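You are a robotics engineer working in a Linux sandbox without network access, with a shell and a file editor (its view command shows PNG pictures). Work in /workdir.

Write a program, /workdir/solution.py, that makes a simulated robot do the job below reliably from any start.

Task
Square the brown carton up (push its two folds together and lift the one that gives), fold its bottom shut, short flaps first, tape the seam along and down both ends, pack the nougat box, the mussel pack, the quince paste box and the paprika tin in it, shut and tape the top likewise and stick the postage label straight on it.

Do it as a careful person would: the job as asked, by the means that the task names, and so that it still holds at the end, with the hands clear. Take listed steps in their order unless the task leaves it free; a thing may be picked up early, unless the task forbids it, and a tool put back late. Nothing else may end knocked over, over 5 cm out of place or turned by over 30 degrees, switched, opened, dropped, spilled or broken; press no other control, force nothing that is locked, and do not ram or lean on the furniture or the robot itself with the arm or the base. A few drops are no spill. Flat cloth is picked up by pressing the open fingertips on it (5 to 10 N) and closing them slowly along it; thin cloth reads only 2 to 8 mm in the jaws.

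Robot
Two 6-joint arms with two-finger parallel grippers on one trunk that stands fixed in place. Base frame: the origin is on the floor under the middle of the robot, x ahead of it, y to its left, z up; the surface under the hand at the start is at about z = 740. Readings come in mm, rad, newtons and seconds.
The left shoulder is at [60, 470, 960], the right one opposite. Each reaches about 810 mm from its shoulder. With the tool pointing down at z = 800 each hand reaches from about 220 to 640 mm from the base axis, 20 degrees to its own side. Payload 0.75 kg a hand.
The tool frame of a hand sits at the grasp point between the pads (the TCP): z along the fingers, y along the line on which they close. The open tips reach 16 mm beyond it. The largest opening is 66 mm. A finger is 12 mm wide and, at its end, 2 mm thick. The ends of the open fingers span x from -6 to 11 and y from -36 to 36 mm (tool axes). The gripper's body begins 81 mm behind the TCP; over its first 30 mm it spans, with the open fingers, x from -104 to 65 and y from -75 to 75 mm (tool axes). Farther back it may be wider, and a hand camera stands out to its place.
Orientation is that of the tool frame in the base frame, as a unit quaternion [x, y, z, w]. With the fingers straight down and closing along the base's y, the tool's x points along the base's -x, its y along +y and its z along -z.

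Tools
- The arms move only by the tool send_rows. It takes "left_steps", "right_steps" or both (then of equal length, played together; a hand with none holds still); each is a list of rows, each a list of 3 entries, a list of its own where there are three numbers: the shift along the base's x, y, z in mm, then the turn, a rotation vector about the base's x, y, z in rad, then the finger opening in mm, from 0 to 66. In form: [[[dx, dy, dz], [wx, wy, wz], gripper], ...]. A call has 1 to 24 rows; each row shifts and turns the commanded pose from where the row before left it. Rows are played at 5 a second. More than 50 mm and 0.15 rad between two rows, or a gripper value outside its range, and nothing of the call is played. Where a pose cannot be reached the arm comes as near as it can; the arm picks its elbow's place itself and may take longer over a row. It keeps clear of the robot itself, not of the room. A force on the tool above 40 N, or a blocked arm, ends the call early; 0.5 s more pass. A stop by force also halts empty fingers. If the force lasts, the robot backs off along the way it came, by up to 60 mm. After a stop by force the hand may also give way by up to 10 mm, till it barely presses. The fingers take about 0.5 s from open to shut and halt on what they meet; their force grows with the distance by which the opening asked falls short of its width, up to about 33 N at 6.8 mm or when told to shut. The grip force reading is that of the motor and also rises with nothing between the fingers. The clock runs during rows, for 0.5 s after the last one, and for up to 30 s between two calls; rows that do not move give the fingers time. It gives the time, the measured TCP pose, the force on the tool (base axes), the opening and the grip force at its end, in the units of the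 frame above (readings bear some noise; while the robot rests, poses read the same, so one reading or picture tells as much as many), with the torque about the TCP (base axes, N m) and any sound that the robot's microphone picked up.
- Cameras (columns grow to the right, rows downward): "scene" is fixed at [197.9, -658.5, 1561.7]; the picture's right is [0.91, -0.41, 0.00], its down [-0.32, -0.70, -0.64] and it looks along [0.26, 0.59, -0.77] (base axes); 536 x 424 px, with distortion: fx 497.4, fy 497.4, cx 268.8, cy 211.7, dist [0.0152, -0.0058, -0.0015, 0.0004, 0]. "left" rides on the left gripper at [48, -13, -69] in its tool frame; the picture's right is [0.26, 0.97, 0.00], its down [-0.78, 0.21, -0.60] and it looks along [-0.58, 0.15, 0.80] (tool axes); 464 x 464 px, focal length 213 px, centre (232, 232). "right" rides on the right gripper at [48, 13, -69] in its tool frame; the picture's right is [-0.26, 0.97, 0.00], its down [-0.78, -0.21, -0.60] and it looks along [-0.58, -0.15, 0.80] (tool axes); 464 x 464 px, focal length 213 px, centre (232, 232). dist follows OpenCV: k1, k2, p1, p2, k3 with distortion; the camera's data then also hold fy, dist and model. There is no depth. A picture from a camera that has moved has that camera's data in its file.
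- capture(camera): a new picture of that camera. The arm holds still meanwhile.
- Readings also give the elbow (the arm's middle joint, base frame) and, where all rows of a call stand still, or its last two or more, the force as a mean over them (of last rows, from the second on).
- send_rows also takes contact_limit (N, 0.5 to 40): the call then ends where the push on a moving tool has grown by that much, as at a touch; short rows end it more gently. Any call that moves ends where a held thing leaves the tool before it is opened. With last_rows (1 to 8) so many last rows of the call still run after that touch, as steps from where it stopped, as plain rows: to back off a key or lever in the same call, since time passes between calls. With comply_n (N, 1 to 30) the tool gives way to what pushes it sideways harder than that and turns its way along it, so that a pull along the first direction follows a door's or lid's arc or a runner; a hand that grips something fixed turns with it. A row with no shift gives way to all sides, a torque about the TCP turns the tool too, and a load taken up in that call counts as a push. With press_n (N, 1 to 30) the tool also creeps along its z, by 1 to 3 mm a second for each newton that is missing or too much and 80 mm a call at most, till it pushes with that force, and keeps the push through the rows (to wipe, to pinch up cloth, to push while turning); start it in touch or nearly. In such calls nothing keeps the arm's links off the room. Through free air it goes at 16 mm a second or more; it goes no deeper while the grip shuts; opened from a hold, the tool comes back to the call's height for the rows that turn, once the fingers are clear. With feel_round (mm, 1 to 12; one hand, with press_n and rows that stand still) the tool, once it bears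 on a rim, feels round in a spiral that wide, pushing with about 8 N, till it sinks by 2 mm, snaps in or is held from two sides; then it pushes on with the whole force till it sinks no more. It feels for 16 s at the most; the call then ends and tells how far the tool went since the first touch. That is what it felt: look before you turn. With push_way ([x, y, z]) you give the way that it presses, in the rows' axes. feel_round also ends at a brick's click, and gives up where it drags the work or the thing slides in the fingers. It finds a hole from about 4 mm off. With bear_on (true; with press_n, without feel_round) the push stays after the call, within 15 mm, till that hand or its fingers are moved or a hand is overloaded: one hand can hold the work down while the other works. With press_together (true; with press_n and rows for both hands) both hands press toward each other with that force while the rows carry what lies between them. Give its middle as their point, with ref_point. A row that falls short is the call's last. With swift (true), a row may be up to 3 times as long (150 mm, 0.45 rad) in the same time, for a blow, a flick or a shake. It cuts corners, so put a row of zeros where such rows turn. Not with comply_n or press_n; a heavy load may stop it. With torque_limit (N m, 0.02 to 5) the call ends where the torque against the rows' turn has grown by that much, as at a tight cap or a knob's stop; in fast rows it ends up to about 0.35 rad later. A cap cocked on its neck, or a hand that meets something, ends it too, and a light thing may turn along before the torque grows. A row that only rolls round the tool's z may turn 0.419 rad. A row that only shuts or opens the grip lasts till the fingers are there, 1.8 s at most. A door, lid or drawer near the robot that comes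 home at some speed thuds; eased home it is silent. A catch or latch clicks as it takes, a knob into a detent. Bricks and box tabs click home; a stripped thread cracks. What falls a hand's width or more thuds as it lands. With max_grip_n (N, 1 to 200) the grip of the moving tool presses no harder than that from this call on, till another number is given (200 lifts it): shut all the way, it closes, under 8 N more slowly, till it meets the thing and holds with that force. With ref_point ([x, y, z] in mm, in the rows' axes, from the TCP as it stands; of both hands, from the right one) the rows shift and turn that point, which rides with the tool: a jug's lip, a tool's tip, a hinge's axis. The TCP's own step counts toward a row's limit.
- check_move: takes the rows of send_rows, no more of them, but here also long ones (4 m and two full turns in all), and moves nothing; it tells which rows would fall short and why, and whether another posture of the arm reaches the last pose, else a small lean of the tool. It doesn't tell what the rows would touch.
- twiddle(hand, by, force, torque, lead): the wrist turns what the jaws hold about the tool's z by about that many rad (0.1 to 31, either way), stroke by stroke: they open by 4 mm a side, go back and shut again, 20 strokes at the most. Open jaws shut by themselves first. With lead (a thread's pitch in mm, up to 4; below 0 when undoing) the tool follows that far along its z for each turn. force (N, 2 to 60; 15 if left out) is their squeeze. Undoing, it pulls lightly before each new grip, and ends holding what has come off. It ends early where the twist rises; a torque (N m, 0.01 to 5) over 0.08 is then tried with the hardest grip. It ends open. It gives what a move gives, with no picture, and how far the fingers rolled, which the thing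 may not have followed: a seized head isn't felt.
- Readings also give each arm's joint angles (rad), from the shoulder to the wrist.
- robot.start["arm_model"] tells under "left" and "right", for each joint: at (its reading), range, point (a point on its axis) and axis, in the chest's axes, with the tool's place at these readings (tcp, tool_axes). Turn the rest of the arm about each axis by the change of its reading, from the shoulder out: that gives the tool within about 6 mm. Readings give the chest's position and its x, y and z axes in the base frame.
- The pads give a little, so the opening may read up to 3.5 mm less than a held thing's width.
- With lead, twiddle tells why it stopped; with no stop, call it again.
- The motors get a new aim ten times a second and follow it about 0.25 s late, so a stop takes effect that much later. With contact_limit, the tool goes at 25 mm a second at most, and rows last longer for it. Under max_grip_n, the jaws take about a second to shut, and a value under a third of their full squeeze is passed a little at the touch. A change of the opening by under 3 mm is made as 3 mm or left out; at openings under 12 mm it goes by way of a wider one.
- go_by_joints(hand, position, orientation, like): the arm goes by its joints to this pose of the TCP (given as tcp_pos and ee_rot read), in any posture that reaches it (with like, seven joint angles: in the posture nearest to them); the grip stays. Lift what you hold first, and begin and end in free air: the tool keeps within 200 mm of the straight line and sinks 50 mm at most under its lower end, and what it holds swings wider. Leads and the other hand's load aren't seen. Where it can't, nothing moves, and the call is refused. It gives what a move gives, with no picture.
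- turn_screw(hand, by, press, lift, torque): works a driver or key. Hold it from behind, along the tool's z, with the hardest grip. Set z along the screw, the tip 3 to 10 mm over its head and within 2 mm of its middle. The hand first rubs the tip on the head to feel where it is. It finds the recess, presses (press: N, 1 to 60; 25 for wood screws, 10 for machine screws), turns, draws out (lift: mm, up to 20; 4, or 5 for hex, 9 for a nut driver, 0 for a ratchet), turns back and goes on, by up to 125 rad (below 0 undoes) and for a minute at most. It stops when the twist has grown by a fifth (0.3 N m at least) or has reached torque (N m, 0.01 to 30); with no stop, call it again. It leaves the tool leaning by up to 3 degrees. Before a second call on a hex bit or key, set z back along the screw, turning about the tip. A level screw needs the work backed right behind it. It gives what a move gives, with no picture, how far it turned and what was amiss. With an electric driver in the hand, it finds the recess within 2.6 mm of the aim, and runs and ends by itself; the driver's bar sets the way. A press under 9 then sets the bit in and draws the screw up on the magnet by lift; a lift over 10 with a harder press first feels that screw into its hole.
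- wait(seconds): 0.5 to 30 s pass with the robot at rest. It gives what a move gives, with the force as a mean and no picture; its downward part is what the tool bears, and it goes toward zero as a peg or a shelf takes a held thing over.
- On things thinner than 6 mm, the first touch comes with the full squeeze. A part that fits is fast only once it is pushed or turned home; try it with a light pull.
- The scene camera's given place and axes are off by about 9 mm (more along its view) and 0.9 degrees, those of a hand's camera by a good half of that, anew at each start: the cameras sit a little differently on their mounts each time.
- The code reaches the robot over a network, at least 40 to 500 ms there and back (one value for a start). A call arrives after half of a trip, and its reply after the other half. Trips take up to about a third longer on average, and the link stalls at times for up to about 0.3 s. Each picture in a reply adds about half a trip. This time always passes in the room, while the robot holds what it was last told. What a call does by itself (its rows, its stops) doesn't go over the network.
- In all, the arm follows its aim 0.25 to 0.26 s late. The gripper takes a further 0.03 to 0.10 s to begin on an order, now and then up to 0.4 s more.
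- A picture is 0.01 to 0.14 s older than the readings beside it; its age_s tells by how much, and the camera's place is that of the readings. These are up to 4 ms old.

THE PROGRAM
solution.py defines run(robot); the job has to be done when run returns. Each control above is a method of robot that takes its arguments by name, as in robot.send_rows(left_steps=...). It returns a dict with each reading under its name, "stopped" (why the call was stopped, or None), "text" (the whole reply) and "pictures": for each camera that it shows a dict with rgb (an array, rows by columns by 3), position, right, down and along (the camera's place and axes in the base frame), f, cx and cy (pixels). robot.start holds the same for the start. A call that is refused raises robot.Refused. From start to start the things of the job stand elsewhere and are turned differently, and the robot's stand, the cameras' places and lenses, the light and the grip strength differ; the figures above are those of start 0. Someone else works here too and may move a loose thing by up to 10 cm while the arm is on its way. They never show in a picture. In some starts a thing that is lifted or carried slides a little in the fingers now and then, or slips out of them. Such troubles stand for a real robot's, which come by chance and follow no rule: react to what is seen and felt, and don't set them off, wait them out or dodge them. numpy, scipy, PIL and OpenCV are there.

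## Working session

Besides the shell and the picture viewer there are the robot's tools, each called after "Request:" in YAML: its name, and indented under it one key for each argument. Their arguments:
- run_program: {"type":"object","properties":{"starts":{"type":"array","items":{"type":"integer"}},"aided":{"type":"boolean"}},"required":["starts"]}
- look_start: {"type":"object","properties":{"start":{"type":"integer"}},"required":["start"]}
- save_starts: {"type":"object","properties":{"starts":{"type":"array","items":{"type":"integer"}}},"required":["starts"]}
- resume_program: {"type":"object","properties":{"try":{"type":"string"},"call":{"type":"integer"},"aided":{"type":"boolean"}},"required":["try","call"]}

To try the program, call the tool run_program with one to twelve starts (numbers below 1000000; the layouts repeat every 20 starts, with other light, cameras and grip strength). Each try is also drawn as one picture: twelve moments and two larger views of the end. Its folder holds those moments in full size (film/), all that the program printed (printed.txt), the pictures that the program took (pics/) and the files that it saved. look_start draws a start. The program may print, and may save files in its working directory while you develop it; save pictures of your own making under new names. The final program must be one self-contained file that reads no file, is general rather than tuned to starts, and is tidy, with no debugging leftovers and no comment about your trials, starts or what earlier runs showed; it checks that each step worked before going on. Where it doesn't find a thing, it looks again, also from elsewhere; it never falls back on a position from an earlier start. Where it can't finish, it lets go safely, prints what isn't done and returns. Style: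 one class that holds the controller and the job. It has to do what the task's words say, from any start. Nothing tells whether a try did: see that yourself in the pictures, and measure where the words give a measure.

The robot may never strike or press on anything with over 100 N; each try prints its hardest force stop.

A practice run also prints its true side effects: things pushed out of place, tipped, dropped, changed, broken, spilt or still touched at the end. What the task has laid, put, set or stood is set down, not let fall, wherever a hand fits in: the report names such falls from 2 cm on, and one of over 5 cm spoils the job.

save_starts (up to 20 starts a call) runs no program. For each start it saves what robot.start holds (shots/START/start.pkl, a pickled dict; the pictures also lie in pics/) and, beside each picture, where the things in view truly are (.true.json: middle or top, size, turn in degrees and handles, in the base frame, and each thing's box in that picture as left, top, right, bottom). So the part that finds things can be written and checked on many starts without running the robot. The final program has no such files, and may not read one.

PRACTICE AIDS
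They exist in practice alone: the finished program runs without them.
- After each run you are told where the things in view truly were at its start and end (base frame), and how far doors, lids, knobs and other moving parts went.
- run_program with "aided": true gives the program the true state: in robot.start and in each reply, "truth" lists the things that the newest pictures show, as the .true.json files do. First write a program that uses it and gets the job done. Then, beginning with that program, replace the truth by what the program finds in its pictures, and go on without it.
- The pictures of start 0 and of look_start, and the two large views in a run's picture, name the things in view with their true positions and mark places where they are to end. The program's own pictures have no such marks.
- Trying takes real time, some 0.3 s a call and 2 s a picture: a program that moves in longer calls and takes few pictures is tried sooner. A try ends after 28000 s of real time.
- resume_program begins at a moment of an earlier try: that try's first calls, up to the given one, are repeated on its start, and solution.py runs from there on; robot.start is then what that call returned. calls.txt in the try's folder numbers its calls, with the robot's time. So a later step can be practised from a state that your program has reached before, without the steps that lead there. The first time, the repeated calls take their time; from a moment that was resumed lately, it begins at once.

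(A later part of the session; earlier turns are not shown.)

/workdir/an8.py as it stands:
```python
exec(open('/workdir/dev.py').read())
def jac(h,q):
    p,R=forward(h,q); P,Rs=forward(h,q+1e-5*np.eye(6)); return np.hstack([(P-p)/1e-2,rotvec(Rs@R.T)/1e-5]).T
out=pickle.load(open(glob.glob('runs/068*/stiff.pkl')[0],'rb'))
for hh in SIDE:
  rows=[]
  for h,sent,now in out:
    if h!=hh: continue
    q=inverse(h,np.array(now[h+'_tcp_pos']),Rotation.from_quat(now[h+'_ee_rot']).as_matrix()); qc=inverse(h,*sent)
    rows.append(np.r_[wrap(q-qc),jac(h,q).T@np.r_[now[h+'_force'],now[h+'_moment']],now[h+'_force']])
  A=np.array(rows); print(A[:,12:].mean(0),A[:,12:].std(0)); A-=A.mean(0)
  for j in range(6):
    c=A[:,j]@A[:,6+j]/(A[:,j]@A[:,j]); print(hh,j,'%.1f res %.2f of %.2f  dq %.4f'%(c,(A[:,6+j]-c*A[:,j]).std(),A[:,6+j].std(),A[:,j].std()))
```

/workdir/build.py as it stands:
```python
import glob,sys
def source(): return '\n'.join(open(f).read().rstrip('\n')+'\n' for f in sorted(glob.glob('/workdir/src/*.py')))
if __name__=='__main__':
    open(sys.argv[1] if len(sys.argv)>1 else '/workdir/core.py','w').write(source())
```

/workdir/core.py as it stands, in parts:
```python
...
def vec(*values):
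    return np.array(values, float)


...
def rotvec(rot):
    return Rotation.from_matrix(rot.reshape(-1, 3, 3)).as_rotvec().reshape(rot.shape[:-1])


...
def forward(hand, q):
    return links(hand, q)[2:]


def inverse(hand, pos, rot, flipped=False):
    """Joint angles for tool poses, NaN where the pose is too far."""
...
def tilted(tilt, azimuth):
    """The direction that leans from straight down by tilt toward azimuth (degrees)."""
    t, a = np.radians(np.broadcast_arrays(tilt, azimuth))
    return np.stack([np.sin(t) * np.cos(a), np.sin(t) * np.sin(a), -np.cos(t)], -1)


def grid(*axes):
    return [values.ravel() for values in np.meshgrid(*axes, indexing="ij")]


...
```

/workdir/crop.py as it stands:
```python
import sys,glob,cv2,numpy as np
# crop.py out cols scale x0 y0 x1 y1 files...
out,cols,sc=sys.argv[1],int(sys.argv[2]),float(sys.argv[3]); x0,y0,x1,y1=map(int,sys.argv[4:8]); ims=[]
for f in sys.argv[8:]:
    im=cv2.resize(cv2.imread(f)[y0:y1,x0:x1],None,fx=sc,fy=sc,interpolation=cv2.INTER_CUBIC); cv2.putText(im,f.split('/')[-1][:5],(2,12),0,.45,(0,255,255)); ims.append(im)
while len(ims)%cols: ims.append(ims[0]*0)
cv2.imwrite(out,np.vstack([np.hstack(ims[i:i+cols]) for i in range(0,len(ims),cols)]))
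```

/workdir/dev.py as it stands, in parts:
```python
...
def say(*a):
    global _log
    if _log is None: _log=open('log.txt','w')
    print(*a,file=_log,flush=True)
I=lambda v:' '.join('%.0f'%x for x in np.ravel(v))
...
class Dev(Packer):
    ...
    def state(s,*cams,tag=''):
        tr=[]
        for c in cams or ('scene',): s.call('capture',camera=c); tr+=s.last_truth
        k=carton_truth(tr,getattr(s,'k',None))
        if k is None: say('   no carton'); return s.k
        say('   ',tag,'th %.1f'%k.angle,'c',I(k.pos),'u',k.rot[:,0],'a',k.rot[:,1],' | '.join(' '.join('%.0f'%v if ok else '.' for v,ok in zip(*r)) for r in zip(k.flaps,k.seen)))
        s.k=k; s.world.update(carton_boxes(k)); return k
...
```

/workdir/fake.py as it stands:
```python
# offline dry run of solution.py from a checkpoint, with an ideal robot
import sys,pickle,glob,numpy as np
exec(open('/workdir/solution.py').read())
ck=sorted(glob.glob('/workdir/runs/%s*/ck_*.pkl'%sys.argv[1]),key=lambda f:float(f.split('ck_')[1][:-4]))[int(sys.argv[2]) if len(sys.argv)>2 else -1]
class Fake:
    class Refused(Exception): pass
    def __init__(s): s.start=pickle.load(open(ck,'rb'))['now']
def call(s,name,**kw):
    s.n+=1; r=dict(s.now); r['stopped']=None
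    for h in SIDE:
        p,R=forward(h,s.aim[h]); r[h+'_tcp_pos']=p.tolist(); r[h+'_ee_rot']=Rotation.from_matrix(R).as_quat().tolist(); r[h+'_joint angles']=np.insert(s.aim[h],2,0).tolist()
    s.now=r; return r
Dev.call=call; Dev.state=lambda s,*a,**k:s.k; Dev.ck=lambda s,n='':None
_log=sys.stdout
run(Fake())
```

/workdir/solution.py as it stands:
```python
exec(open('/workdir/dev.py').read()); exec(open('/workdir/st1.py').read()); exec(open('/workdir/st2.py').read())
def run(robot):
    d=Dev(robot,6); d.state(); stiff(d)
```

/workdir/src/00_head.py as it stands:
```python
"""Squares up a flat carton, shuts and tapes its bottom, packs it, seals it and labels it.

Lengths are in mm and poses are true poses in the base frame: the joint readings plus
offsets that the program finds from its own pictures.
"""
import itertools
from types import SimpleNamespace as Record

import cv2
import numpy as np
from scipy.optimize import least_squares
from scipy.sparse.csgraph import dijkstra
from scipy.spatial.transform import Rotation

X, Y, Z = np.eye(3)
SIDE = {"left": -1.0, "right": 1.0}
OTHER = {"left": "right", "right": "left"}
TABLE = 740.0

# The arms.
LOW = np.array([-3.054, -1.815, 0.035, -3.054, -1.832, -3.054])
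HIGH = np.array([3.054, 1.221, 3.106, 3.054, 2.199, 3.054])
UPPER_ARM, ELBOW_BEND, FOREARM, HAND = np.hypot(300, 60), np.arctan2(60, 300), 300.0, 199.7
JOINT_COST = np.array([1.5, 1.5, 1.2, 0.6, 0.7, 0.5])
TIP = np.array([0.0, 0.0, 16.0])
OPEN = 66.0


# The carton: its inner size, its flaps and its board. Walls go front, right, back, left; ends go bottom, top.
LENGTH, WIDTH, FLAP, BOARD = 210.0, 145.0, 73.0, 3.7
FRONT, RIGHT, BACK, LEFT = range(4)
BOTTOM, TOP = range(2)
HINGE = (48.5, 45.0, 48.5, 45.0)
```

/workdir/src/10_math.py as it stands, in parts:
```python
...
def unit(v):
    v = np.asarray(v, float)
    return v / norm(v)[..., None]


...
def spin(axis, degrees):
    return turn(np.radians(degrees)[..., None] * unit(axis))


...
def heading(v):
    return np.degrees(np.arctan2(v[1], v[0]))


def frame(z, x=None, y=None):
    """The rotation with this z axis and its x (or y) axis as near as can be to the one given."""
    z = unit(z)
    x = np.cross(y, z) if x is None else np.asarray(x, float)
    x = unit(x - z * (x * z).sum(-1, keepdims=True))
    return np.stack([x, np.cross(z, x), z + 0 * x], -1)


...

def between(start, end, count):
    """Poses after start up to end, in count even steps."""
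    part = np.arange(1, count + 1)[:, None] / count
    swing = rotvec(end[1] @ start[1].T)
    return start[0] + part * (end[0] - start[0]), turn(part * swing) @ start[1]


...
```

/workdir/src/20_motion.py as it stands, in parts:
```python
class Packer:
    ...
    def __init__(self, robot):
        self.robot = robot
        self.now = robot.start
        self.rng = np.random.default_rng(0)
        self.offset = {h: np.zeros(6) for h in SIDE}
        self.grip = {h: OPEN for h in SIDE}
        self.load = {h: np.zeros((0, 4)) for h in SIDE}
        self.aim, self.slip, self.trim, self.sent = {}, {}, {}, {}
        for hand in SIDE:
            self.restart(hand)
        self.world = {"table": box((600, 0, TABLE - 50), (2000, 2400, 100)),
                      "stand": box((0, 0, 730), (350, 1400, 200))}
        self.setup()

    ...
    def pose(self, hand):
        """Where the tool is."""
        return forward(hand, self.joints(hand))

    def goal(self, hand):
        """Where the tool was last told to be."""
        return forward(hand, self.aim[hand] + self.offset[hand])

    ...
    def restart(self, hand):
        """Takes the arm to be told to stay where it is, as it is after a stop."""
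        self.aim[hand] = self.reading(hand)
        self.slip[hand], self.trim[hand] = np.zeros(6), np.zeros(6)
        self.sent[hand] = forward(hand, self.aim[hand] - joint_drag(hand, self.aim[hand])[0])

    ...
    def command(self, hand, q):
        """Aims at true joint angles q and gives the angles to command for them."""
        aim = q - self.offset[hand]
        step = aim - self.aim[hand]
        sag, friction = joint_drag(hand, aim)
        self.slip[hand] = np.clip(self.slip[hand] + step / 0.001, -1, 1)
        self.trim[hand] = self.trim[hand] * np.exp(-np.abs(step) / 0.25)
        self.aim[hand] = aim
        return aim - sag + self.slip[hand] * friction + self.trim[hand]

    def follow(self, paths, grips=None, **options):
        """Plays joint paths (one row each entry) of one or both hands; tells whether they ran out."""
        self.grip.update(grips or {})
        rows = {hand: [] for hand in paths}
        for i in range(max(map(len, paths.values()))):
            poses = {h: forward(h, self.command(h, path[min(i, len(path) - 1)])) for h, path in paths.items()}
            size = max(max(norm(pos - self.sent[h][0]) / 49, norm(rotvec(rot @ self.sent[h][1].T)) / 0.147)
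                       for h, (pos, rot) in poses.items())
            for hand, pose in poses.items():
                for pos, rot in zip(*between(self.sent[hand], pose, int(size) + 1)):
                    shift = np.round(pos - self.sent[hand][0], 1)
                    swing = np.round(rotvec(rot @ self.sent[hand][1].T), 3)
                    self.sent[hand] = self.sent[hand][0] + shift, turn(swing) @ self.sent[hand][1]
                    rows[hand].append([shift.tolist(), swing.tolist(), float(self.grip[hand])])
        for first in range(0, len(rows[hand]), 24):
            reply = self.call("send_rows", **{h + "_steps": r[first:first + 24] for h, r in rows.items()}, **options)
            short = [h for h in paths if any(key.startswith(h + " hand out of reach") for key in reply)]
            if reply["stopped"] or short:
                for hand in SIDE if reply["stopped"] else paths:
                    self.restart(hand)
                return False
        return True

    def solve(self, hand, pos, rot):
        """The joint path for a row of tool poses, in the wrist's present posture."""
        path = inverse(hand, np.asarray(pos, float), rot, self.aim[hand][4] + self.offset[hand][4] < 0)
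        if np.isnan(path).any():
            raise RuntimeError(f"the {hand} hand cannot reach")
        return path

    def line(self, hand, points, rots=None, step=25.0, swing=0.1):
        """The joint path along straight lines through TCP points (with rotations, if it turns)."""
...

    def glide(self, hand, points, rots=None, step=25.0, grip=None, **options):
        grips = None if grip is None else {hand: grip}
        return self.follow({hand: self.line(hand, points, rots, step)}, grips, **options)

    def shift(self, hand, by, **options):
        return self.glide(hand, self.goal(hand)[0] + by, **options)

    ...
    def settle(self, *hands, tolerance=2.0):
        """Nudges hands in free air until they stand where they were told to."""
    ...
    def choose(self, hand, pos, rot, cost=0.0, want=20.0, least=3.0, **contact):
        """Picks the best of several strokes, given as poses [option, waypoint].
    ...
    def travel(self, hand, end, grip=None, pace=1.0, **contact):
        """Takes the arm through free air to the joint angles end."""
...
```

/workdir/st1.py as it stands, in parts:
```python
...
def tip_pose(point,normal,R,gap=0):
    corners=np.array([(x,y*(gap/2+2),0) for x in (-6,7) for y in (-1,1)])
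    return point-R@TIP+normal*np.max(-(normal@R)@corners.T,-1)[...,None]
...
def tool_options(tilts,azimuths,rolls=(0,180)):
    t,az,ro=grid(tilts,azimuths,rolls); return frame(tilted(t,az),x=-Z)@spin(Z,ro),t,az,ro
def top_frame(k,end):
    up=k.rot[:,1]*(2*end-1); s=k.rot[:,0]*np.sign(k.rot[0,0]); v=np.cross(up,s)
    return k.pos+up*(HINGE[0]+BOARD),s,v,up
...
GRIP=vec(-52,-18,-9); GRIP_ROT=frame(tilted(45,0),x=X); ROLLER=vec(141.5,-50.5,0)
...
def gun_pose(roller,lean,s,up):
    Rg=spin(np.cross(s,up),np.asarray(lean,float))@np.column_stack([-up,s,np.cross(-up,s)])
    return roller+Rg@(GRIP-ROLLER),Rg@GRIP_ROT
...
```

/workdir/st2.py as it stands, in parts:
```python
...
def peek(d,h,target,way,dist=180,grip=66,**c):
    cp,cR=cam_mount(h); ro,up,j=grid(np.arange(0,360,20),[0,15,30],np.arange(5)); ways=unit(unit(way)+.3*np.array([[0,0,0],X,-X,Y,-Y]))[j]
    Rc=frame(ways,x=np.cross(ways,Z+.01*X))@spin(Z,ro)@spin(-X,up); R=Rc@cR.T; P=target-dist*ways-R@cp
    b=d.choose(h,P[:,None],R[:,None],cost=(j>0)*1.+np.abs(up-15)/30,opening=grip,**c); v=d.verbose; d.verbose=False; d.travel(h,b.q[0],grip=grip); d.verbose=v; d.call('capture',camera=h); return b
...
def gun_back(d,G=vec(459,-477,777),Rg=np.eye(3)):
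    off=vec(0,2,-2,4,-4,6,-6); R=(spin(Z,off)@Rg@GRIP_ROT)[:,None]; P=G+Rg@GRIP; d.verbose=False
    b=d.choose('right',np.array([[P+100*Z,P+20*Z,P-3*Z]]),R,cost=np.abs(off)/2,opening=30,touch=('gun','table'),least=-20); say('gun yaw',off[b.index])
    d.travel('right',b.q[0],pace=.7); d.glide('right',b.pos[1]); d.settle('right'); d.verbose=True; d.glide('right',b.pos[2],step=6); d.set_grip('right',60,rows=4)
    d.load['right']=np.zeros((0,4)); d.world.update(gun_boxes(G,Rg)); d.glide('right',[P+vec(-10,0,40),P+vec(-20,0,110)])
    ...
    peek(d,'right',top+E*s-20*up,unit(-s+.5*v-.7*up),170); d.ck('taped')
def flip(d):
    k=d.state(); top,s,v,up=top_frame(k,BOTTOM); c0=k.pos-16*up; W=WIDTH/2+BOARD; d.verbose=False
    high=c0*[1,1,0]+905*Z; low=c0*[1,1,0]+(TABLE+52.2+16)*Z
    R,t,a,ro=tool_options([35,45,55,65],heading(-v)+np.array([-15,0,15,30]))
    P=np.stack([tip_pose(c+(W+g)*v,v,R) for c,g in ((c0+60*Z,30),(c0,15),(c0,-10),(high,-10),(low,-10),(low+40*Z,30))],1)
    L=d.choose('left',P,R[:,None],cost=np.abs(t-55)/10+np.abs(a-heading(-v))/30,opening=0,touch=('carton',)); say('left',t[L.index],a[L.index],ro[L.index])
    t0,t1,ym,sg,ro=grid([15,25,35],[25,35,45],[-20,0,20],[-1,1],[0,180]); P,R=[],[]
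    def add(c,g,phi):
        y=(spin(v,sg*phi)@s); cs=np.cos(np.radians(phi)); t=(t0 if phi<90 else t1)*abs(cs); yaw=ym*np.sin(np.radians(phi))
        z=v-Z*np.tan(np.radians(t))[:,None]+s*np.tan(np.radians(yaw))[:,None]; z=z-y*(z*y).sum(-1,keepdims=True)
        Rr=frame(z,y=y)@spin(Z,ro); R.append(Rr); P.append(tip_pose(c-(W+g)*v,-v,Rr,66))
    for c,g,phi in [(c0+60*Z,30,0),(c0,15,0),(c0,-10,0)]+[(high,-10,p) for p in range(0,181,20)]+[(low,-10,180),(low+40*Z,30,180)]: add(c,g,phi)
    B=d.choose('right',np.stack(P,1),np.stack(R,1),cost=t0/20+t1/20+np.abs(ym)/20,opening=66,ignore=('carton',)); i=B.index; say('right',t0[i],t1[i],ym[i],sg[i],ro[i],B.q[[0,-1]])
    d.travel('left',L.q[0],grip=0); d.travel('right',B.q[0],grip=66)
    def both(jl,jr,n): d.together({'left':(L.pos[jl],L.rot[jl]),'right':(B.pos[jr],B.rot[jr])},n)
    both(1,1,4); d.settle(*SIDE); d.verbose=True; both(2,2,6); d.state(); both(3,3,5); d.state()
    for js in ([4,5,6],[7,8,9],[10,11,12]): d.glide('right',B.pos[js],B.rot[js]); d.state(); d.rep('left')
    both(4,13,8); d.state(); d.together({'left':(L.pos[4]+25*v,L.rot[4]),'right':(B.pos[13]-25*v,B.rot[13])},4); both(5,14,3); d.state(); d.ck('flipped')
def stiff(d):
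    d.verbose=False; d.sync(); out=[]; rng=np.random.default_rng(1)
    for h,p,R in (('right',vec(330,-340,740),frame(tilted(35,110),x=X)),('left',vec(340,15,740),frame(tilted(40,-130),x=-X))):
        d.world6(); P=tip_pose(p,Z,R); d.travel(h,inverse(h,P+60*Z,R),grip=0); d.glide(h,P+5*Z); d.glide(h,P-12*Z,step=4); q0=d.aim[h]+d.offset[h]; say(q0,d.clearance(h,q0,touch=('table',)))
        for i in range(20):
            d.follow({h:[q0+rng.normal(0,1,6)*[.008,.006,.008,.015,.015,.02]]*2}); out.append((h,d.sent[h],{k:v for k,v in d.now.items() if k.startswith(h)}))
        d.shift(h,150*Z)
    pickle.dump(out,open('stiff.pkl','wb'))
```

Request:
resume_program:
  try: "runs/066_start6"
  call: 283
  aided: true

```text
start 6: the program ran to its end; ended at 432 s after 52 calls; force stops 1, the hardest at 47 N; side effects: none; picture: runs/068_start6/film.png
truly, at the start (base frame, mm): brown carton middle [431.0, -128.0, 742.0], turned -90.0 degrees; nougat box middle [572.0, 200.0, 759.0], turned 87.0 degrees; brown carton inside top [388.0, -128.0, 816.0], turned -90.0 degrees; mussel pack middle [486.0, 193.0, 762.0], turned 82.0 degrees; quince paste box middle [398.0, 326.0, 766.0], turned 81.0 degrees; paprika tin middle [518.0, 315.0, 781.0], turned 91.0 degrees; postage label middle [372.0, 203.0, 823.0], turned 85.0 degrees; label feeder middle [346.0, 206.0, 785.0], turned 85.0 degrees; brown carton left bottom flap middle [349.0, -95.0, 748.0], turned to 0.0 degrees (shut 90.0, open 0.0); brown carton front bottom flap middle [345.0, -128.0, 742.0], turned to 0.0 degrees (shut 90.0, open 0.0); brown carton left wall middle [431.0, -95.0, 748.0], turned to 2.0 degrees (shut 90.0, open 0.0); parcel board middle [451.0, 246.0, 744.0],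 turned 85.0 degrees; brown carton left top flap middle [512.0, -95.0, 748.0], turned to 0.0 degrees (shut 90.0, open 0.0); brown carton back bottom flap middle [346.0, -273.0, 751.0], turned to 0.0 degrees (shut 90.0, open 0.0); brown carton front top flap middle [516.0, -128.0, 742.0], turned to 0.0 degrees (shut 90.0, open 0.0); brown carton back wall middle [431.0, -273.0, 751.0], turned to 178.0 degrees (shut 90.0, open 0.0)
truly, at the end (base frame, mm): brown carton middle [394.0, -84.0, 790.0], turned -5.0 degrees; nougat box middle [572.0, 200.0, 759.0], turned 87.0 degrees; brown carton inside top [387.0, -158.0, 748.0], turned -5.0 degrees; mussel pack middle [486.0, 193.0, 762.0], turned 82.0 degrees; quince paste box middle [398.0, 326.0, 766.0], turned 81.0 degrees; paprika tin middle [518.0, 315.0, 781.0], turned 91.0 degrees; postage label middle [372.0, 203.0, 823.0], turned 85.0 degrees; brown carton front top flap middle [394.0, -85.0, 875.0], turned to 1.3 degrees (shut 90.0, open 0.0); brown carton back top flap middle [375.0, -231.0, 875.0], turned to 1.4 degrees (shut 90.0, open 0.0); brown carton back wall middle [375.0, -232.0, 790.0], turned to 87.8 degrees (shut 90.0, open 0.0); brown carton left top flap middle [277.0, -149.0, 871.0], turned to -1.0 degrees (shut 90.0, open 0.0); brown carton front bottom flap middle [390.0, -121.0, 742.0], turned to 89.9 degrees (shut 90.0, open 0.0); label feeder middle [346.0, 206.0, 785.0], turned 85.0 degrees; red tape gun middle [460.0, -478.0, 777.0], turned 2.0 degrees; brown carton left bottom flap middle [315.0, -153.0, 746.0], turned to 89.9 degrees (shut 90.0, open 0.0); brown carton back bottom flap middle [378.0, -195.0, 742.0], turned to 90.2 degrees (shut 90.0, open 0.0)
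truly, parts that move: brown carton left bottom flap turns from 90 (shut) to 0 (open) degrees: 0 at the start, 0 to 89.9 on the way, 89.9 at the end; brown carton front bottom flap turns from 90 (shut) to 0 (open) degrees: 0 at the start, 0 to 89.9 on the way, 89.9 at the end; brown carton left wall turns from 90 (shut) to 0 (open) degrees: 2 at the start, 2 to 92.2 on the way, 92.2 at the end; brown carton left top flap turns from 90 (shut) to 0 (open) degrees: 0 at the start, -1 to 0 on the way, -1 at the end; brown carton back bottom flap turns from 90 (shut) to 0 (open) degrees: 0 at the start, 0 to 90.2 on the way, 90.2 at the end; brown carton front top flap turns from 90 (shut) to 0 (open) degrees: 0 at the start, 0 to 1.3 on the way, 1.3 at the end; brown carton back wall turns from 90 (shut) to 0 (open) degrees: 178 at the start, 87.8 to 178 on the way, 87.8 at the end; brown carton back top flap turns from 90 (shut) to 0 (open) degrees: 1.4 at the start, 1.4 to 1.4 on the way, 1.4 at the end
```

```bash
cd /workdir && cat runs/068*/log.txt; sed -i 's/067/068/' an8.py; python3 an8.py
```

```text
loaded /workdir/runs/066_start6/ck_369.80.pkl
     th 92.2 c 384 -158 790 u [ 1.   -0.09 -0.  ] a [ 0. -0.  1.] 90 . 90 90 | 1 -1 1 -1
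  STOPPED stopped in row 5 (right hand): the force on the tool passed its limit at 47 N (the readings are from after the
[0.05 0.49 2.24 0.86 0.82 2.37] 19.641105937411858
[0.76 0.94 1.33 0.85 1.02 0.11] 6.819307288991467
[-1.31  0.83  5.88] [9.36 8.66 8.13]
left 0 205.1 res 1.41 of 2.17  dq 0.0080
left 1 126.2 res 1.88 of 3.31  dq 0.0216
left 2 265.9 res 2.36 of 3.39  dq 0.0091
left 3 79.9 res 0.52 of 0.87  dq 0.0088
left 4 162.5 res 1.88 of 2.52  dq 0.0103
left 5 3.9 res 0.07 of 0.07  dq 0.0049
[ 0.6  -0.77  3.37] [6.12 2.21 7.57]
right 0 84.7 res 0.61 of 0.76  dq 0.0054
right 1 120.8 res 1.29 of 2.29  dq 0.0157
right 2 278.4 res 1.15 of 2.61  dq 0.0084
right 3 59.5 res 0.61 of 0.73  dq 0.0066
right 4 41.2 res 1.12 of 1.16  dq 0.0073
right 5 0.9 res 0.05 of 0.05  dq 0.0055
```

```bash
cd /workdir && cat > /tmp/t.py <<'EOF'
exec(open('/workdir/dev.py').read()); exec(open('/workdir/st1.py').read())
def jac(h,q):
    p,R=forward(h,q); P,Rs=forward(h,q+1e-5*np.eye(6)); return np.hstack([(P-p)/1e-2,rotvec(Rs@R.T)/1e-5]).T
ql=inverse('left',vec(380,-73,855),tool_options([55],[-94],[180])[0][0]); qr=vec(0,.4,2.34,1.5,1.3,.5); qh=inverse('left',vec(336,-89,909),tool_options([60],[-93],[180])[0][0])
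for K in ([200,300,300,100,100,30],[200,200,200,60,60,30],[150,150,150,150,150,150],[300,300,300,40,40,40]):
    out=[]
    for h,q,F in (('left',ql,Y),('right',qr,-Y),('left',qh,Z)):
        J=jac(h,q)[:3]; out.append(J@(J.T@F/K)*1e4)
    print(K,*out)
EOF
python3 /tmp/t.py
```

```text
[200, 300, 300, 100, 100, 30] [ 7.24  7.28 -4.89] [ 3.04 -4.73 -1.04] [ 2.03 -4.1  18.61]
[200, 200, 200, 60, 60, 30] [ 6.52  8.43 -7.45] [ 3.16 -4.94 -1.73] [ 2.96 -6.24 28.09]
[150, 150, 150, 150, 150, 150] [ 8.68 10.49 -8.85] [ 3.93 -6.11 -0.69] [ 4.83 -7.43 35.85]
[300, 300, 300, 40, 40, 40] [ 4.37  6.3  -5.93] [ 2.35 -3.71 -2.59] [ 1.18 -4.94 20.16]
```

```bash
cd /workdir && python3 - <<'EOF'
import re
s=open('src/00_head.py').read()
s=s.replace("JOINT_COST =","STIFFNESS = np.array([200.0, 300.0, 300.0, 100.0, 100.0, 30.0])\nJOINT_COST =")
open('src/00_head.py','w').write(s)
s=open('src/10_math.py').read()
s=s.replace("def between(",'''def joint_give(hand, q, force, point):
    """How far the joints give when a point of the tool (in its own frame) pushes with a force."""
    pos, rot = forward(hand, np.vstack([q, q + 1e-5 * np.eye(6)]))
    places = pos + rot @ point
    return (places[1:] - places[0]) @ force / 1e-2 / STIFFNESS


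def between(''')
open('src/10_math.py','w').write(s)
s=open('src/20_motion.py').read()
s=s.replace("self.aim, self.slip, self.trim, self.sent = {}, {}, {}, {}","self.point = {h: TIP for h in SIDE}\n        self.aim, self.slip, self.trim, self.push, self.sent = {}, {}, {}, {}, {}")
s=s.replace("self.slip[hand], self.trim[hand] = np.zeros(6), np.zeros(6)","self.slip[hand], self.trim[hand], self.push[hand] = np.zeros(6), np.zeros(6), np.zeros(3)")
s=s.replace("        return aim - sag + self.slip[hand] * friction + self.trim[hand]","        give = joint_give(hand, q, self.push[hand], self.point[hand]) if self.push[hand].any() else 0\n        return aim - sag + self.slip[hand] * friction + self.trim[hand] + give")
s=s.replace('''    def follow(self, paths, grips=None, **options):
        """Plays joint paths (one row each entry) of one or both hands; tells whether they ran out."""
        self.grip.update(grips or {})
        rows = {hand: [] for hand in paths}
        for i in range(max(map(len, paths.values()))):
''','''    def follow(self, paths, grips=None, pushes=None, **options):
        """Plays joint paths (one row each entry) of one or both hands; tells whether they ran out.

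        On the way, the force that a hand pushes with changes evenly to the one in pushes, and stays.
        """
        self.grip.update(grips or {})
        rows = {hand: [] for hand in paths}
        count = max(map(len, paths.values()))
        for i in range(count):
            for hand, force in (pushes or {}).items():
                self.push[hand] = self.push[hand] + (force - self.push[hand]) / (count - i)
''')
s=s.replace('''    def glide(self, hand, points, rots=None, step=25.0, grip=None, **options):
        grips = None if grip is None else {hand: grip}
        return self.follow({hand: self.line(hand, points, rots, step)}, grips, **options)
''','''    def glide(self, hand, points, rots=None, step=25.0, grip=None, push=None, **options):
        grips, pushes = (None if value is None else {hand: value} for value in (grip, push))
        return self.follow({hand: self.line(hand, points, rots, step)}, grips, pushes, **options)

    def press(self, pushes, rows=4):
        """Changes the forces that hands push with where they are."""
        return self.follow({h: [self.aim[h] + self.offset[h]] * rows for h in pushes}, pushes=pushes)
''')
open('src/20_motion.py','w').write(s)
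s=open('st2.py').read()
s=s[:s.index('def flip(d)')]+'''def flip(d):
    k=d.state(); top,s,v,up=top_frame(k,BOTTOM); c0=k.pos-6*up; W=WIDTH/2+BOARD; d.verbose=False
    corners=np.array([(a*109,b) for a in(-1,1) for b in (58.2,-115.5)])
    def centre(phi): f=np.radians(phi); return c0*[1,1,0]+(TABLE+14-(corners@[np.sin(f),np.cos(f)]).min())*Z
    low=c0*[1,1,0]+(TABLE+58.2)*Z; PH=[0,15,30,45,60,75,90,105,120,135,150,165,180]; C=[centre(p) for p in PH]; C[6]=(C[5]+C[7])/2
    R,t,a,ro=tool_options([35,45,55,65],heading(-v)+np.array([-15,0,15,30]))
    W0=[(c0+60*Z,30,0),(c0,12,0),(c0,0,0)]+[(c,0,p) for c,p in zip(C,PH)]+[(low,0,180),(low,20,180),(low+40*Z,35,180)]
    P=np.stack([tip_pose(c+(W+g)*v,v,R) for c,g,_ in W0],1)
    L=d.choose('left',P,R[:,None],cost=np.abs(t-55)/10+np.abs(a-heading(-v))/30,opening=0,touch=('carton',)); say('left',t[L.index],a[L.index],ro[L.index])
    t0,t1,ym,sg,ro=grid([15,25,35],[25,35,45],[-20,0,20],[-1,1],[0,180]); P,R=[],[]
    for c,g,phi in W0:
        y=(spin(v,sg*phi)@s); cs=np.cos(np.radians(phi)); t=(t0 if phi<90 else t1)*abs(cs); yaw=ym*np.sin(np.radians(phi))
        z=v-Z*np.tan(np.radians(t))[:,None]+s*np.tan(np.radians(yaw))[:,None]; z=z-y*(z*y).sum(-1,keepdims=True)
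        Rr=frame(z,y=y)@spin(Z,ro); R.append(Rr); P.append(tip_pose(c-(W+g)*v,-v,Rr,66))
    B=d.choose('right',np.stack(P,1),np.stack(R,1),cost=t0/20+t1/20+np.abs(ym)/20,opening=66,ignore=('carton',)); i=B.index; say('right',t0[i],t1[i],ym[i],sg[i],ro[i],B.q[[0,-1]])
    d.travel('left',L.q[0],grip=0); d.travel('right',B.q[0],grip=66); S={'left':L,'right':B}
    def both(js,n,**kw): d.follow({h:np.concatenate([d.solve(h,*between((b.pos[j-1],b.rot[j-1]),(b.pos[j],b.rot[j]),n)) for j in js]) for h,b in S.items()},**kw)
    both([1],4); d.settle(*SIDE); d.verbose=True; both([2],3); d.press({'left':-14*v,'right':14*v}); d.state()
    for js in ([3,4,5,6],[7,8,9],[10,11,12],[13,14,15],[16]): both(js,3); d.state()
    d.press({'left':0*v,'right':0*v}); both([17,18],3); d.state(); d.ck('flipped')
def tape9(d):
    k=d.state(); end=BOTTOM; top,s,v,up=top_frame(k,end); E=LENGTH/2+BOARD; h='right'; d.point[h]=(ROLLER-GRIP)@GRIP_ROT
    G=lambda a,z,l,side=0:gun_pose(top+a*s+z*up+side*v,l,s,up)
    def at():
        p,R=d.pose(h); r=p+R@d.point[h]-top; return r@s,r@up,r@v
    def go(*W,step=8,push=None):
        d.glide(h,np.array([G(*w)[0] for w in W]),np.array([G(*w)[1] for w in W]),step=step,push=push); say('   roller',I(vec(*W[-1][:2])-[E*np.sign(W[-1][0]),0]),'->',I(vec(*at())-[E*np.sign(W[-1][0]),0,0]),d.now['right_moment'])
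    d.shift('left',-5*up); go((E+20,-62,0)); go((E+10,-62,0),step=2,push=-6.5*s); d.state()
    for z in (-56,-50,-40,-30,-15,0): go((E+10,z,0))
    d.state(); go((E+8,8,2),(E,11,5),push=-5*up,step=4); go((E-20,10,8),push=-7*up); go((30,10,15),step=12)
    pl,Rl=d.goal('left'); d.glide('left',[pl+27*up,pl+27*up+70*v,pl+70*v],step=12)
    go((-10,10,28),(-40,10,42),(-E+10,8,58),step=12,push=-4*up); go((-E-6,8,58),(-E-10,2,58),(-E-8,-6,58),push=0*s); go((-E-4,-8,58),step=1,push=5*s); go((-E-4,-52,58))
    go((-E-5,-52,46),(-E-7,-50,35)); go((-E-25,-50,38),push=0*s); d.verbose=False
    d.shift('left',60*up+30*v); d.travel('left',inverse('left',vec(380,150,1050),frame(tilted(20,-60),x=-X)))
    d.shift('right',vec(-10,0,100)); gun_back(d); d.state(); d.point[h]=TIP
    peek(d,'right',top+E*s-20*up,unit(-s+.5*v-.7*up),170); d.ck('taped')
'''
open('st2.py','w').write(s)
EOF
sed -i 's/d.state(); stiff(d)/tape9(d); flip(d)/' solution.py; python3 fake.py 058 0 | grep -v '^\[' | tail -5
```

```text
   roller -25 -50 -> -25 -50 -0 [-0.23, 0.27, 0.18]
gun yaw 2.0
left 55 -94.3196574872735 0
right 15 35 0 -1 0 [[-0.    0.28  2.34  1.5   1.31  0.54]
 [ 0.08  0.32  2.33  1.38  0.97 -2.54]]
```

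Request:
resume_program:
  try: "runs/058_start6"
  call: 217
  aided: true

```text
start 6: the program ran to its end; ended at 370 s after 58 calls; force stops 1, the hardest at 50 N; side effects: none; picture: runs/069_start6/film.png
truly, at the start (base frame, mm): brown carton middle [431.0, -128.0, 742.0], turned -90.0 degrees; nougat box middle [572.0, 200.0, 759.0], turned 87.0 degrees; brown carton inside top [388.0, -128.0, 816.0], turned -90.0 degrees; mussel pack middle [486.0, 193.0, 762.0], turned 82.0 degrees; quince paste box middle [398.0, 326.0, 766.0], turned 81.0 degrees; paprika tin middle [518.0, 315.0, 781.0], turned 91.0 degrees; postage label middle [372.0, 203.0, 823.0], turned 85.0 degrees; label feeder middle [346.0, 206.0, 785.0], turned 85.0 degrees; brown carton left bottom flap middle [349.0, -95.0, 748.0], turned to 0.0 degrees (shut 90.0, open 0.0); brown carton front bottom flap middle [345.0, -128.0, 742.0], turned to 0.0 degrees (shut 90.0, open 0.0); brown carton left wall middle [431.0, -95.0, 748.0], turned to 2.0 degrees (shut 90.0, open 0.0); parcel board middle [451.0, 246.0, 744.0], turned 85.0 degrees; brown carton left top flap middle [512.0, -95.0, 748.0], turned to 0.0 degrees (shut 90.0, open 0.0); brown carton back bottom flap middle [346.0, -273.0, 751.0], turned to 0.0 degrees (shut 90.0, open 0.0); brown carton front top flap middle [516.0, -128.0, 742.0], turned to 0.0 degrees (shut 90.0, open 0.0); brown carton back wall middle [431.0, -273.0, 751.0], turned to 178.0 degrees (shut 90.0, open 0.0)
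truly, at the end (base frame, mm): brown carton middle [319.0, -81.0, 790.0], turned -1.0 degrees; nougat box middle [572.0, 200.0, 759.0], turned 87.0 degrees; brown carton inside top [318.0, -155.0, 748.0], turned -1.0 degrees; mussel pack middle [486.0, 193.0, 762.0], turned 82.0 degrees; quince paste box middle [398.0, 326.0, 766.0], turned 81.0 degrees; paprika tin middle [518.0, 315.0, 781.0], turned 91.0 degrees; postage label middle [372.0, 203.0, 823.0], turned 85.0 degrees; brown carton back top flap middle [310.0, -228.0, 875.0], turned to 1.3 degrees (shut 90.0, open 0.0); brown carton front top flap middle [319.0, -82.0, 875.0], turned to 1.4 degrees (shut 90.0, open 0.0); brown carton back wall middle [310.0, -229.0, 790.0], turned to 87.5 degrees (shut 90.0, open 0.0); brown carton front bottom flap middle [319.0, -118.0, 742.0], turned to 90.0 degrees (shut 90.0, open 0.0); brown carton back bottom flap middle [311.0, -192.0, 742.0], turned to 90.2 degrees (shut 90.0, open 0.0); brown carton right top flap middle [422.0, -157.0, 871.0], turned to -1.0 degrees (shut 90.0, open 0.0); brown carton right wall middle [422.0, -157.0, 790.0], turned to 92.5 degrees (shut 90.0, open 0.0); brown carton right bottom flap middle [385.0, -154.0, 746.0], turned to 89.9 degrees (shut 90.0, open 0.0); brown carton left top flap middle [207.0, -153.0, 871.0], turned to -1.1 degrees (shut 90.0, open 0.0)
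truly, parts that move: brown carton left bottom flap turns from 90 (shut) to 0 (open) degrees: 0 at the start, 0 to 90 on the way, 89.9 at the end; brown carton front bottom flap turns from 90 (shut) to 0 (open) degrees: 0 at the start, 0 to 90 on the way, 90 at the end; brown carton left wall turns from 90 (shut) to 0 (open) degrees: 2 at the start, 2 to 92.5 on the way, 92.5 at the end; brown carton left top flap turns from 90 (shut) to 0 (open) degrees: 0 at the start, -1.2 to 0 on the way, -1.1 at the end; brown carton back bottom flap turns from 90 (shut) to 0 (open) degrees: 0 at the start, 0 to 90.3 on the way, 90.2 at the end; brown carton front top flap turns from 90 (shut) to 0 (open) degrees: 0 at the start, 0 to 1.4 on the way, 1.4 at the end; brown carton back wall turns from 90 (shut) to 0 (open) degrees: 178 at the start, 87.5 to 178 on the way, 87.5 at the end; brown carton right bottom flap turns from 90 (shut) to 0 (open) degrees: 89.9 at the start, 89.9 to 90 on the way, 89.9 at the end
CK taped 254
CK flipped 275
```

```bash
cd /workdir && cat runs/069*/log.txt | cut -c1-110; python3 crop.py v/a.png 2 .9 0 0 464 424 $(ls runs/069*/pics/*right.png | tail -1) $(ls runs/069*/pics/*scene.png | tail -1)
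```

```text
loaded /workdir/runs/058_start6/ck_275.40.pkl
     th 92.4 c 373 -155 861 u [-1.    0.08  0.  ] a [-0.  0. -1.] 87 90 90 90 | . -1 . .
[219]  l 331 -161 920 e -0 -2 17 F -2 4 11 gap 0.0
[220]  r 536 -159 1042 e 1 -0 -3 F 20 7 -2 gap 21.7
   roller 20 -62 -> 21 -65 0 [-0.17, 0.27, 0.21]
[221]  r 523 -156 1042 e -2 1 -2 F 22 6 -2 gap 22.0
   roller 10 -62 -> 7 -64 1 [0.06, -0.64, 0.06]
     th 92.4 c 373 -156 861 u [-1.    0.07  0.  ] a [-0. -0. -1.] 87 90 90 90 | . -1 . .
[223]  r 522 -157 1045 e -3 1 -5 F 8 1 -11 gap 22.0
   roller 10 -56 -> 5 -61 -0 [0.22, -1.03, -0.16]
  ! heard rip
[224]  r 522 -156 1052 e -3 1 -4 F 4 -1 -11 gap 22.0
   roller 10 -50 -> 5 -54 -0 [0.26, -0.99, -0.17]
[225]  r 522 -156 1064 e -3 2 -3 F 3 -1 -12 gap 22.0
   roller 10 -40 -> 4 -43 1 [0.24, -0.9, -0.12]
  ! heard rip
[226]  r 522 -156 1070 e -3 1 -7 F -4 -3 -9 gap 22.0
   roller 10 -30 -> 4 -36 -0 [0.22, -0.91, -0.1]
  ! heard rip
[227]  r 521 -156 1088 e -4 1 -4 F -12 -7 -11 gap 22.0
   roller 10 -15 -> 4 -18 -1 [0.24, -0.99, -0.13]
[228]  r 520 -156 1105 e -5 1 -2 F -14 -6 -9 gap 22.0
   roller 10 0 -> 1 -1 1 [0.03, -0.77, -0.17]
     th 92.4 c 372 -156 861 u [-1.    0.08  0.  ] a [-0.  0. -1.] 87 90 90 90 | . -1 . .
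[230]  r 501 -158 1108 e 3 -2 -12 F 20 7 2 gap 22.0
   roller 0 11 -> 1 -1 -6 [0.0, 0.03, 0.2]
[231]  r 474 -159 1110 e 6 -6 -10 F 18 4 5 gap 22.8
   roller -20 10 -> -9 0 -10 [-0.06, -0.61, 0.24]
[232]  r 390 -152 1110 e 4 -5 -8 F 14 5 4 gap 23.4
   roller -79 10 -> -70 2 -8 [-0.04, -0.68, 0.23]
  ! heard rip
[233]  l 339 -90 921 e 3 -1 17 F -1 2 13 gap 0.0
  ! heard rip, rip, rip, rip
[234]  r 131 -130 1046 e 1 -2 -6 F 2 -0 6 gap 22.0
   roller 10 8 -> 11 2 -4 [-0.18, -0.23, 0.15]
  ! heard rip
[235]  r 112 -125 1038 e 0 1 1 F -3 -1 8 gap 22.0
   roller -8 -6 -> -3 -0 1 [-0.23, -0.85, -0.35]
  ! heard rip
[236]  r 120 -127 1037 e 4 -0 1 F -6 7 1 gap 22.0
   roller -4 -8 -> 5 -1 -1 [0.01, -0.72, -0.25]
  ! heard rip, rip
[237]  r 119 -124 999 e 4 2 8 F -2 2 11 gap 25.2
   roller -4 -52 -> 13 -27 3 [-0.11, -1.98, -0.07]
  ! heard rip
[238]  r 181 -131 1057 e 6 0 16 F -4 0 6 gap 26.2
   roller -7 -50 -> 19 -23 6 [-0.38, -1.77, -0.18]
  ! heard rip
[239]  r 152 -128 1045 e 4 1 9 F 4 0 13 gap 27.3
   roller -25 -50 -> -3 -30 2 [-0.26, -1.72, 0.3]
  ! heard rip
gun yaw 2.0
  ! heard snap
[248]  r 408 -493 765 e 1 2 -0 F -6 -0 4 gap 21.7
[249]  r 409 -493 765 e 2 2 -0 F 1 0 0 gap 59.8
[250]  r 386 -495 878 e -1 0 -0 F -1 -2 -6 gap 59.8
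     th 92.5 c 327 -155 861 u [-1.    0.03  0.  ] a [-0.  0. -1.] 90 . 90 90 | . . . .
CK taped call 254 t 340.5
     th 92.5 c 327 -155 861 u [-1.    0.03 -0.  ] a [ 0. -0. -1.] 90 . 90 90 | . . 2 -1
left 55 -91.53948524461963 0
right 15 35 0 -1 0 [[-0.01  0.22  2.46  1.47  1.33  0.48]
 [ 0.09  0.26  2.45  1.38  0.97 -2.62]]
[259]  l 329 -63 864 e -1 0 -1 F -6 10 4 gap 0.0 | r 325 -249 859 e 0 -0 -1 F -5 -2 5
[260]  l 326 -66 865 e -3 -3 1 F -6 20 4 gap 0.0 | r 325 -247 859 e 1 2 -1 F -6 -10 5
     th 92.5 c 327 -154 861 u [-1.    0.02 -0.  ] a [ 0. -0. -1.] 90 90 90 90 | . . 1 -1
[262]  l 324 -66 921 e -5 -3 -0 F 0 6 -7 gap 0.0 | r 321 -246 913 e -2 2 -1 F -8 -7 5
     th 92.5 c 324 -155 912 u [-0.71  0.02 -0.71] a [ 0.7  -0.09 -0.71] 90 90 90 90 | 0 . 1 .
[264]  l 324 -67 894 e -5 -4 3 F 2 4 4 gap 0.0 | r 324 -246 880 e -1 2 -2 F -6 -4 5
     th 92.5 c 320 -156 878 u [ 0.01  0.01 -1.  ] a [ 1.   -0.02  0.01] 90 90 90 90 | 0 . 1 -1
[266]  l 321 -67 884 e -8 -5 2 F 0 7 4 gap 0.0 | r 328 -247 876 e -0 2 0 F -1 -8 -8
     th 92.5 c 319 -157 862 u [ 0.71 -0.01 -0.7 ] a [0.7  0.07 0.71] 90 90 90 90 | 0 . 1 -1
  STOPPED stopped in row 9 (right hand): the force on the tool passed its limit at 50 N (the readings are from
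  ! heard thud
[268]  l 328 -68 844 e 0 0 0 F -1 3 2 gap 0.0 | r 326 -247 841 e 0 0 0 F -5 -2 3
     th 92.5 c 314 -156 790 u [ 1.   -0.02  0.  ] a [-0.  0.  1.] 90 90 90 . | 1 -1 1 -1
[270]  l 329 -61 805 e -0 1 -2 F -6 8 6 gap 0.0 | r 324 -247 806 e -0 2 -1 F -5 -3 6
     th 92.5 c 315 -155 790 u [ 1.   -0.02 -0.  ] a [ 0. -0.  1.] 90 90 90 90 | 1 -1 1 .
[272]  l 329 -62 805 e -0 1 -2 F -5 7 6 gap 0.0 | r 325 -246 806 e 0 2 -2 F -3 -2 6
[273]  l 328 -26 843 e -3 1 -4 F 6 -9 -9 gap 0.0 | r 323 -284 846 e -1 -0 -1 F 8 1 -8
     th 92.5 c 315 -155 790 u [ 1.   -0.02  0.  ] a [-0.  0.  1.] 90 90 90 . | 1 -1 1 -1
CK flipped call 275 t 369.8
```

View /workdir/v/a.png

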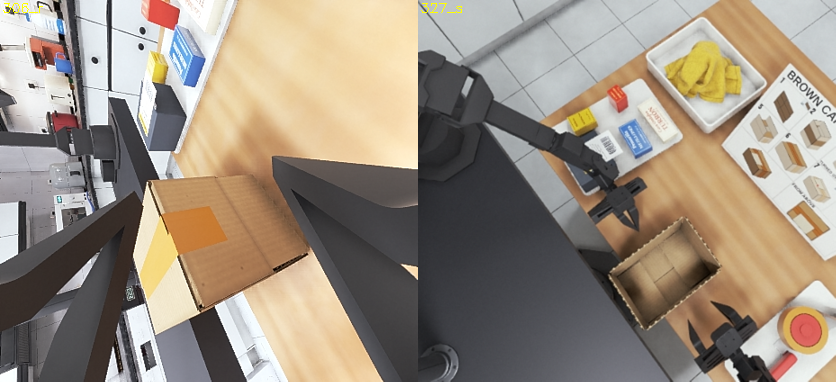

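```bash
cd /workdir && python3 crop.py v/a.png 3 2 200 200 460 424 $(ls runs/069*/pics/*scene.png | tail -5 | head -3); grep -n -A3 '^26[6-8]\b' runs/069*/calls.txt | cut -c1-200 | head
```

```text
266:266 361.1 s send_rows
267:267 361.2 s capture
268:268 363.8 s send_rows
269-269 363.9 s capture
270-270 365.2 s send_rows
271-271 365.2 s capture
```

View /workdir/v/a.png

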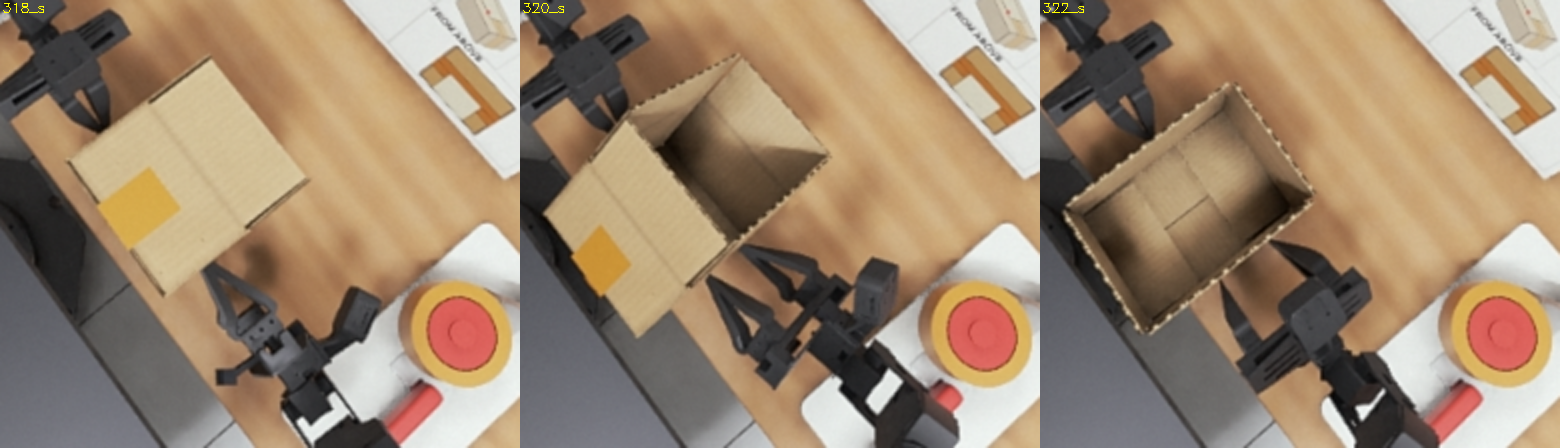

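```bash
cd /workdir && python3 - <<'EOF'
s=open('st2.py').read()
s=s.replace("    for js in ([3,4,5,6],[7,8,9],[10,11,12],[13,14,15],[16]): both(js,3); d.state()\n",'''    def rel(): k=d.state(); say('      tips',*[I((d.pose(h)[0]+d.pose(h)[1]@TIP-k.pos)@k.rot)+' |' for h in SIDE],d.now['right_moment'])
    rel()
    for js in ([3,4,5,6],[7,8,9],[10,11,12],[13],[14],[15],[16]): both(js,3); rel()
''')
open('st2.py','w').write(s)
EOF
sed -i 's/tape9(d); flip(d)/flip(d)/' solution.py; python3 fake.py 066 0 | grep -v '^\[' | tail -3
```

```text
      tips -0 23 -80 | -0 23 79 | [0.07, -0.19, -0.28]
      tips 0 49 -80 | -0 49 80 | [0.07, -0.19, -0.28]
      tips -0 63 -80 | 0 63 80 | [0.07, -0.19, -0.28]
```

Request:
resume_program:
  try: "runs/066_start6"
  call: 263
  aided: true

```text
start 6: the program ran to its end; ended at 372 s after 26 calls; force stops 1, the hardest at 40 N; side effects: none; picture: runs/070_start6/film.png
truly, at the start (base frame, mm): brown carton middle [431.0, -128.0, 742.0], turned -90.0 degrees; nougat box middle [572.0, 200.0, 759.0], turned 87.0 degrees; brown carton inside top [388.0, -128.0, 816.0], turned -90.0 degrees; mussel pack middle [486.0, 193.0, 762.0], turned 82.0 degrees; quince paste box middle [398.0, 326.0, 766.0], turned 81.0 degrees; paprika tin middle [518.0, 315.0, 781.0], turned 91.0 degrees; postage label middle [372.0, 203.0, 823.0], turned 85.0 degrees; label feeder middle [346.0, 206.0, 785.0], turned 85.0 degrees; brown carton left bottom flap middle [349.0, -95.0, 748.0], turned to 0.0 degrees (shut 90.0, open 0.0); brown carton front bottom flap middle [345.0, -128.0, 742.0], turned to 0.0 degrees (shut 90.0, open 0.0); brown carton left wall middle [431.0, -95.0, 748.0], turned to 2.0 degrees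 (shut 90.0, open 0.0); parcel board middle [451.0, 246.0, 744.0], turned 85.0 degrees; brown carton left top flap middle [512.0, -95.0, 748.0], turned to 0.0 degrees (shut 90.0, open 0.0); brown carton back bottom flap middle [346.0, -273.0, 751.0], turned to 0.0 degrees (shut 90.0, open 0.0); brown carton front top flap middle [516.0, -128.0, 742.0], turned to 0.0 degrees (shut 90.0, open 0.0); brown carton back wall middle [431.0, -273.0, 751.0], turned to 178.0 degrees (shut 90.0, open 0.0)
truly, at the end (base frame, mm): brown carton middle [340.0, -84.0, 790.0], turned -4.0 degrees; nougat box middle [572.0, 200.0, 759.0], turned 87.0 degrees; brown carton inside top [334.0, -158.0, 748.0], turned -4.0 degrees; mussel pack middle [486.0, 193.0, 762.0], turned 82.0 degrees; quince paste box middle [398.0, 326.0, 766.0], turned 81.0 degrees; paprika tin middle [518.0, 315.0, 781.0], turned 91.0 degrees; postage label middle [372.0, 203.0, 823.0], turned 85.0 degrees; brown carton back top flap middle [323.0, -230.0, 875.0], turned to 1.3 degrees (shut 90.0, open 0.0); brown carton front top flap middle [340.0, -85.0, 875.0], turned to 1.5 degrees (shut 90.0, open 0.0); brown carton back wall middle [323.0, -231.0, 790.0], turned to 87.6 degrees (shut 90.0, open 0.0); brown carton right top flap middle [438.0, -166.0, 871.0], turned to -0.8 degrees (shut 90.0, open 0.0); brown carton back bottom flap middle [325.0, -194.0, 742.0], turned to 90.2 degrees (shut 90.0, open 0.0); brown carton front bottom flap middle [337.0, -120.0, 742.0], turned to 90.0 degrees (shut 90.0, open 0.0); brown carton right wall middle [438.0, -166.0, 790.0], turned to 92.4 degrees (shut 90.0, open 0.0); brown carton right bottom flap middle [401.0, -161.0, 746.0], turned to 89.9 degrees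 (shut 90.0, open 0.0); brown carton left bottom flap middle [262.0, -153.0, 746.0], turned to 89.9 degrees (shut 90.0, open 0.0)
truly, parts that move: brown carton left bottom flap turns from 90 (shut) to 0 (open) degrees: 0 at the start, 0 to 90 on the way, 89.9 at the end; brown carton front bottom flap turns from 90 (shut) to 0 (open) degrees: 0 at the start, 0 to 90 on the way, 90 at the end; brown carton left wall turns from 90 (shut) to 0 (open) degrees: 2 at the start, 2 to 92.4 on the way, 92.4 at the end; brown carton left top flap turns from 90 (shut) to 0 (open) degrees: 0 at the start, -1.2 to 0 on the way, -1.2 at the end; brown carton back bottom flap turns from 90 (shut) to 0 (open) degrees: 0 at the start, 0 to 90.3 on the way, 90.2 at the end; brown carton front top flap turns from 90 (shut) to 0 (open) degrees: 0 at the start, 0 to 4.1 on the way, 1.5 at the end; brown carton back wall turns from 90 (shut) to 0 (open) degrees: 178 at the start, 87.6 to 178 on the way, 87.6 at the end; brown carton right bottom flap turns from 90 (shut) to 0 (open) degrees: 90 at the start, 89.9 to 90 on the way, 89.9 at the end
CK flipped 289
```

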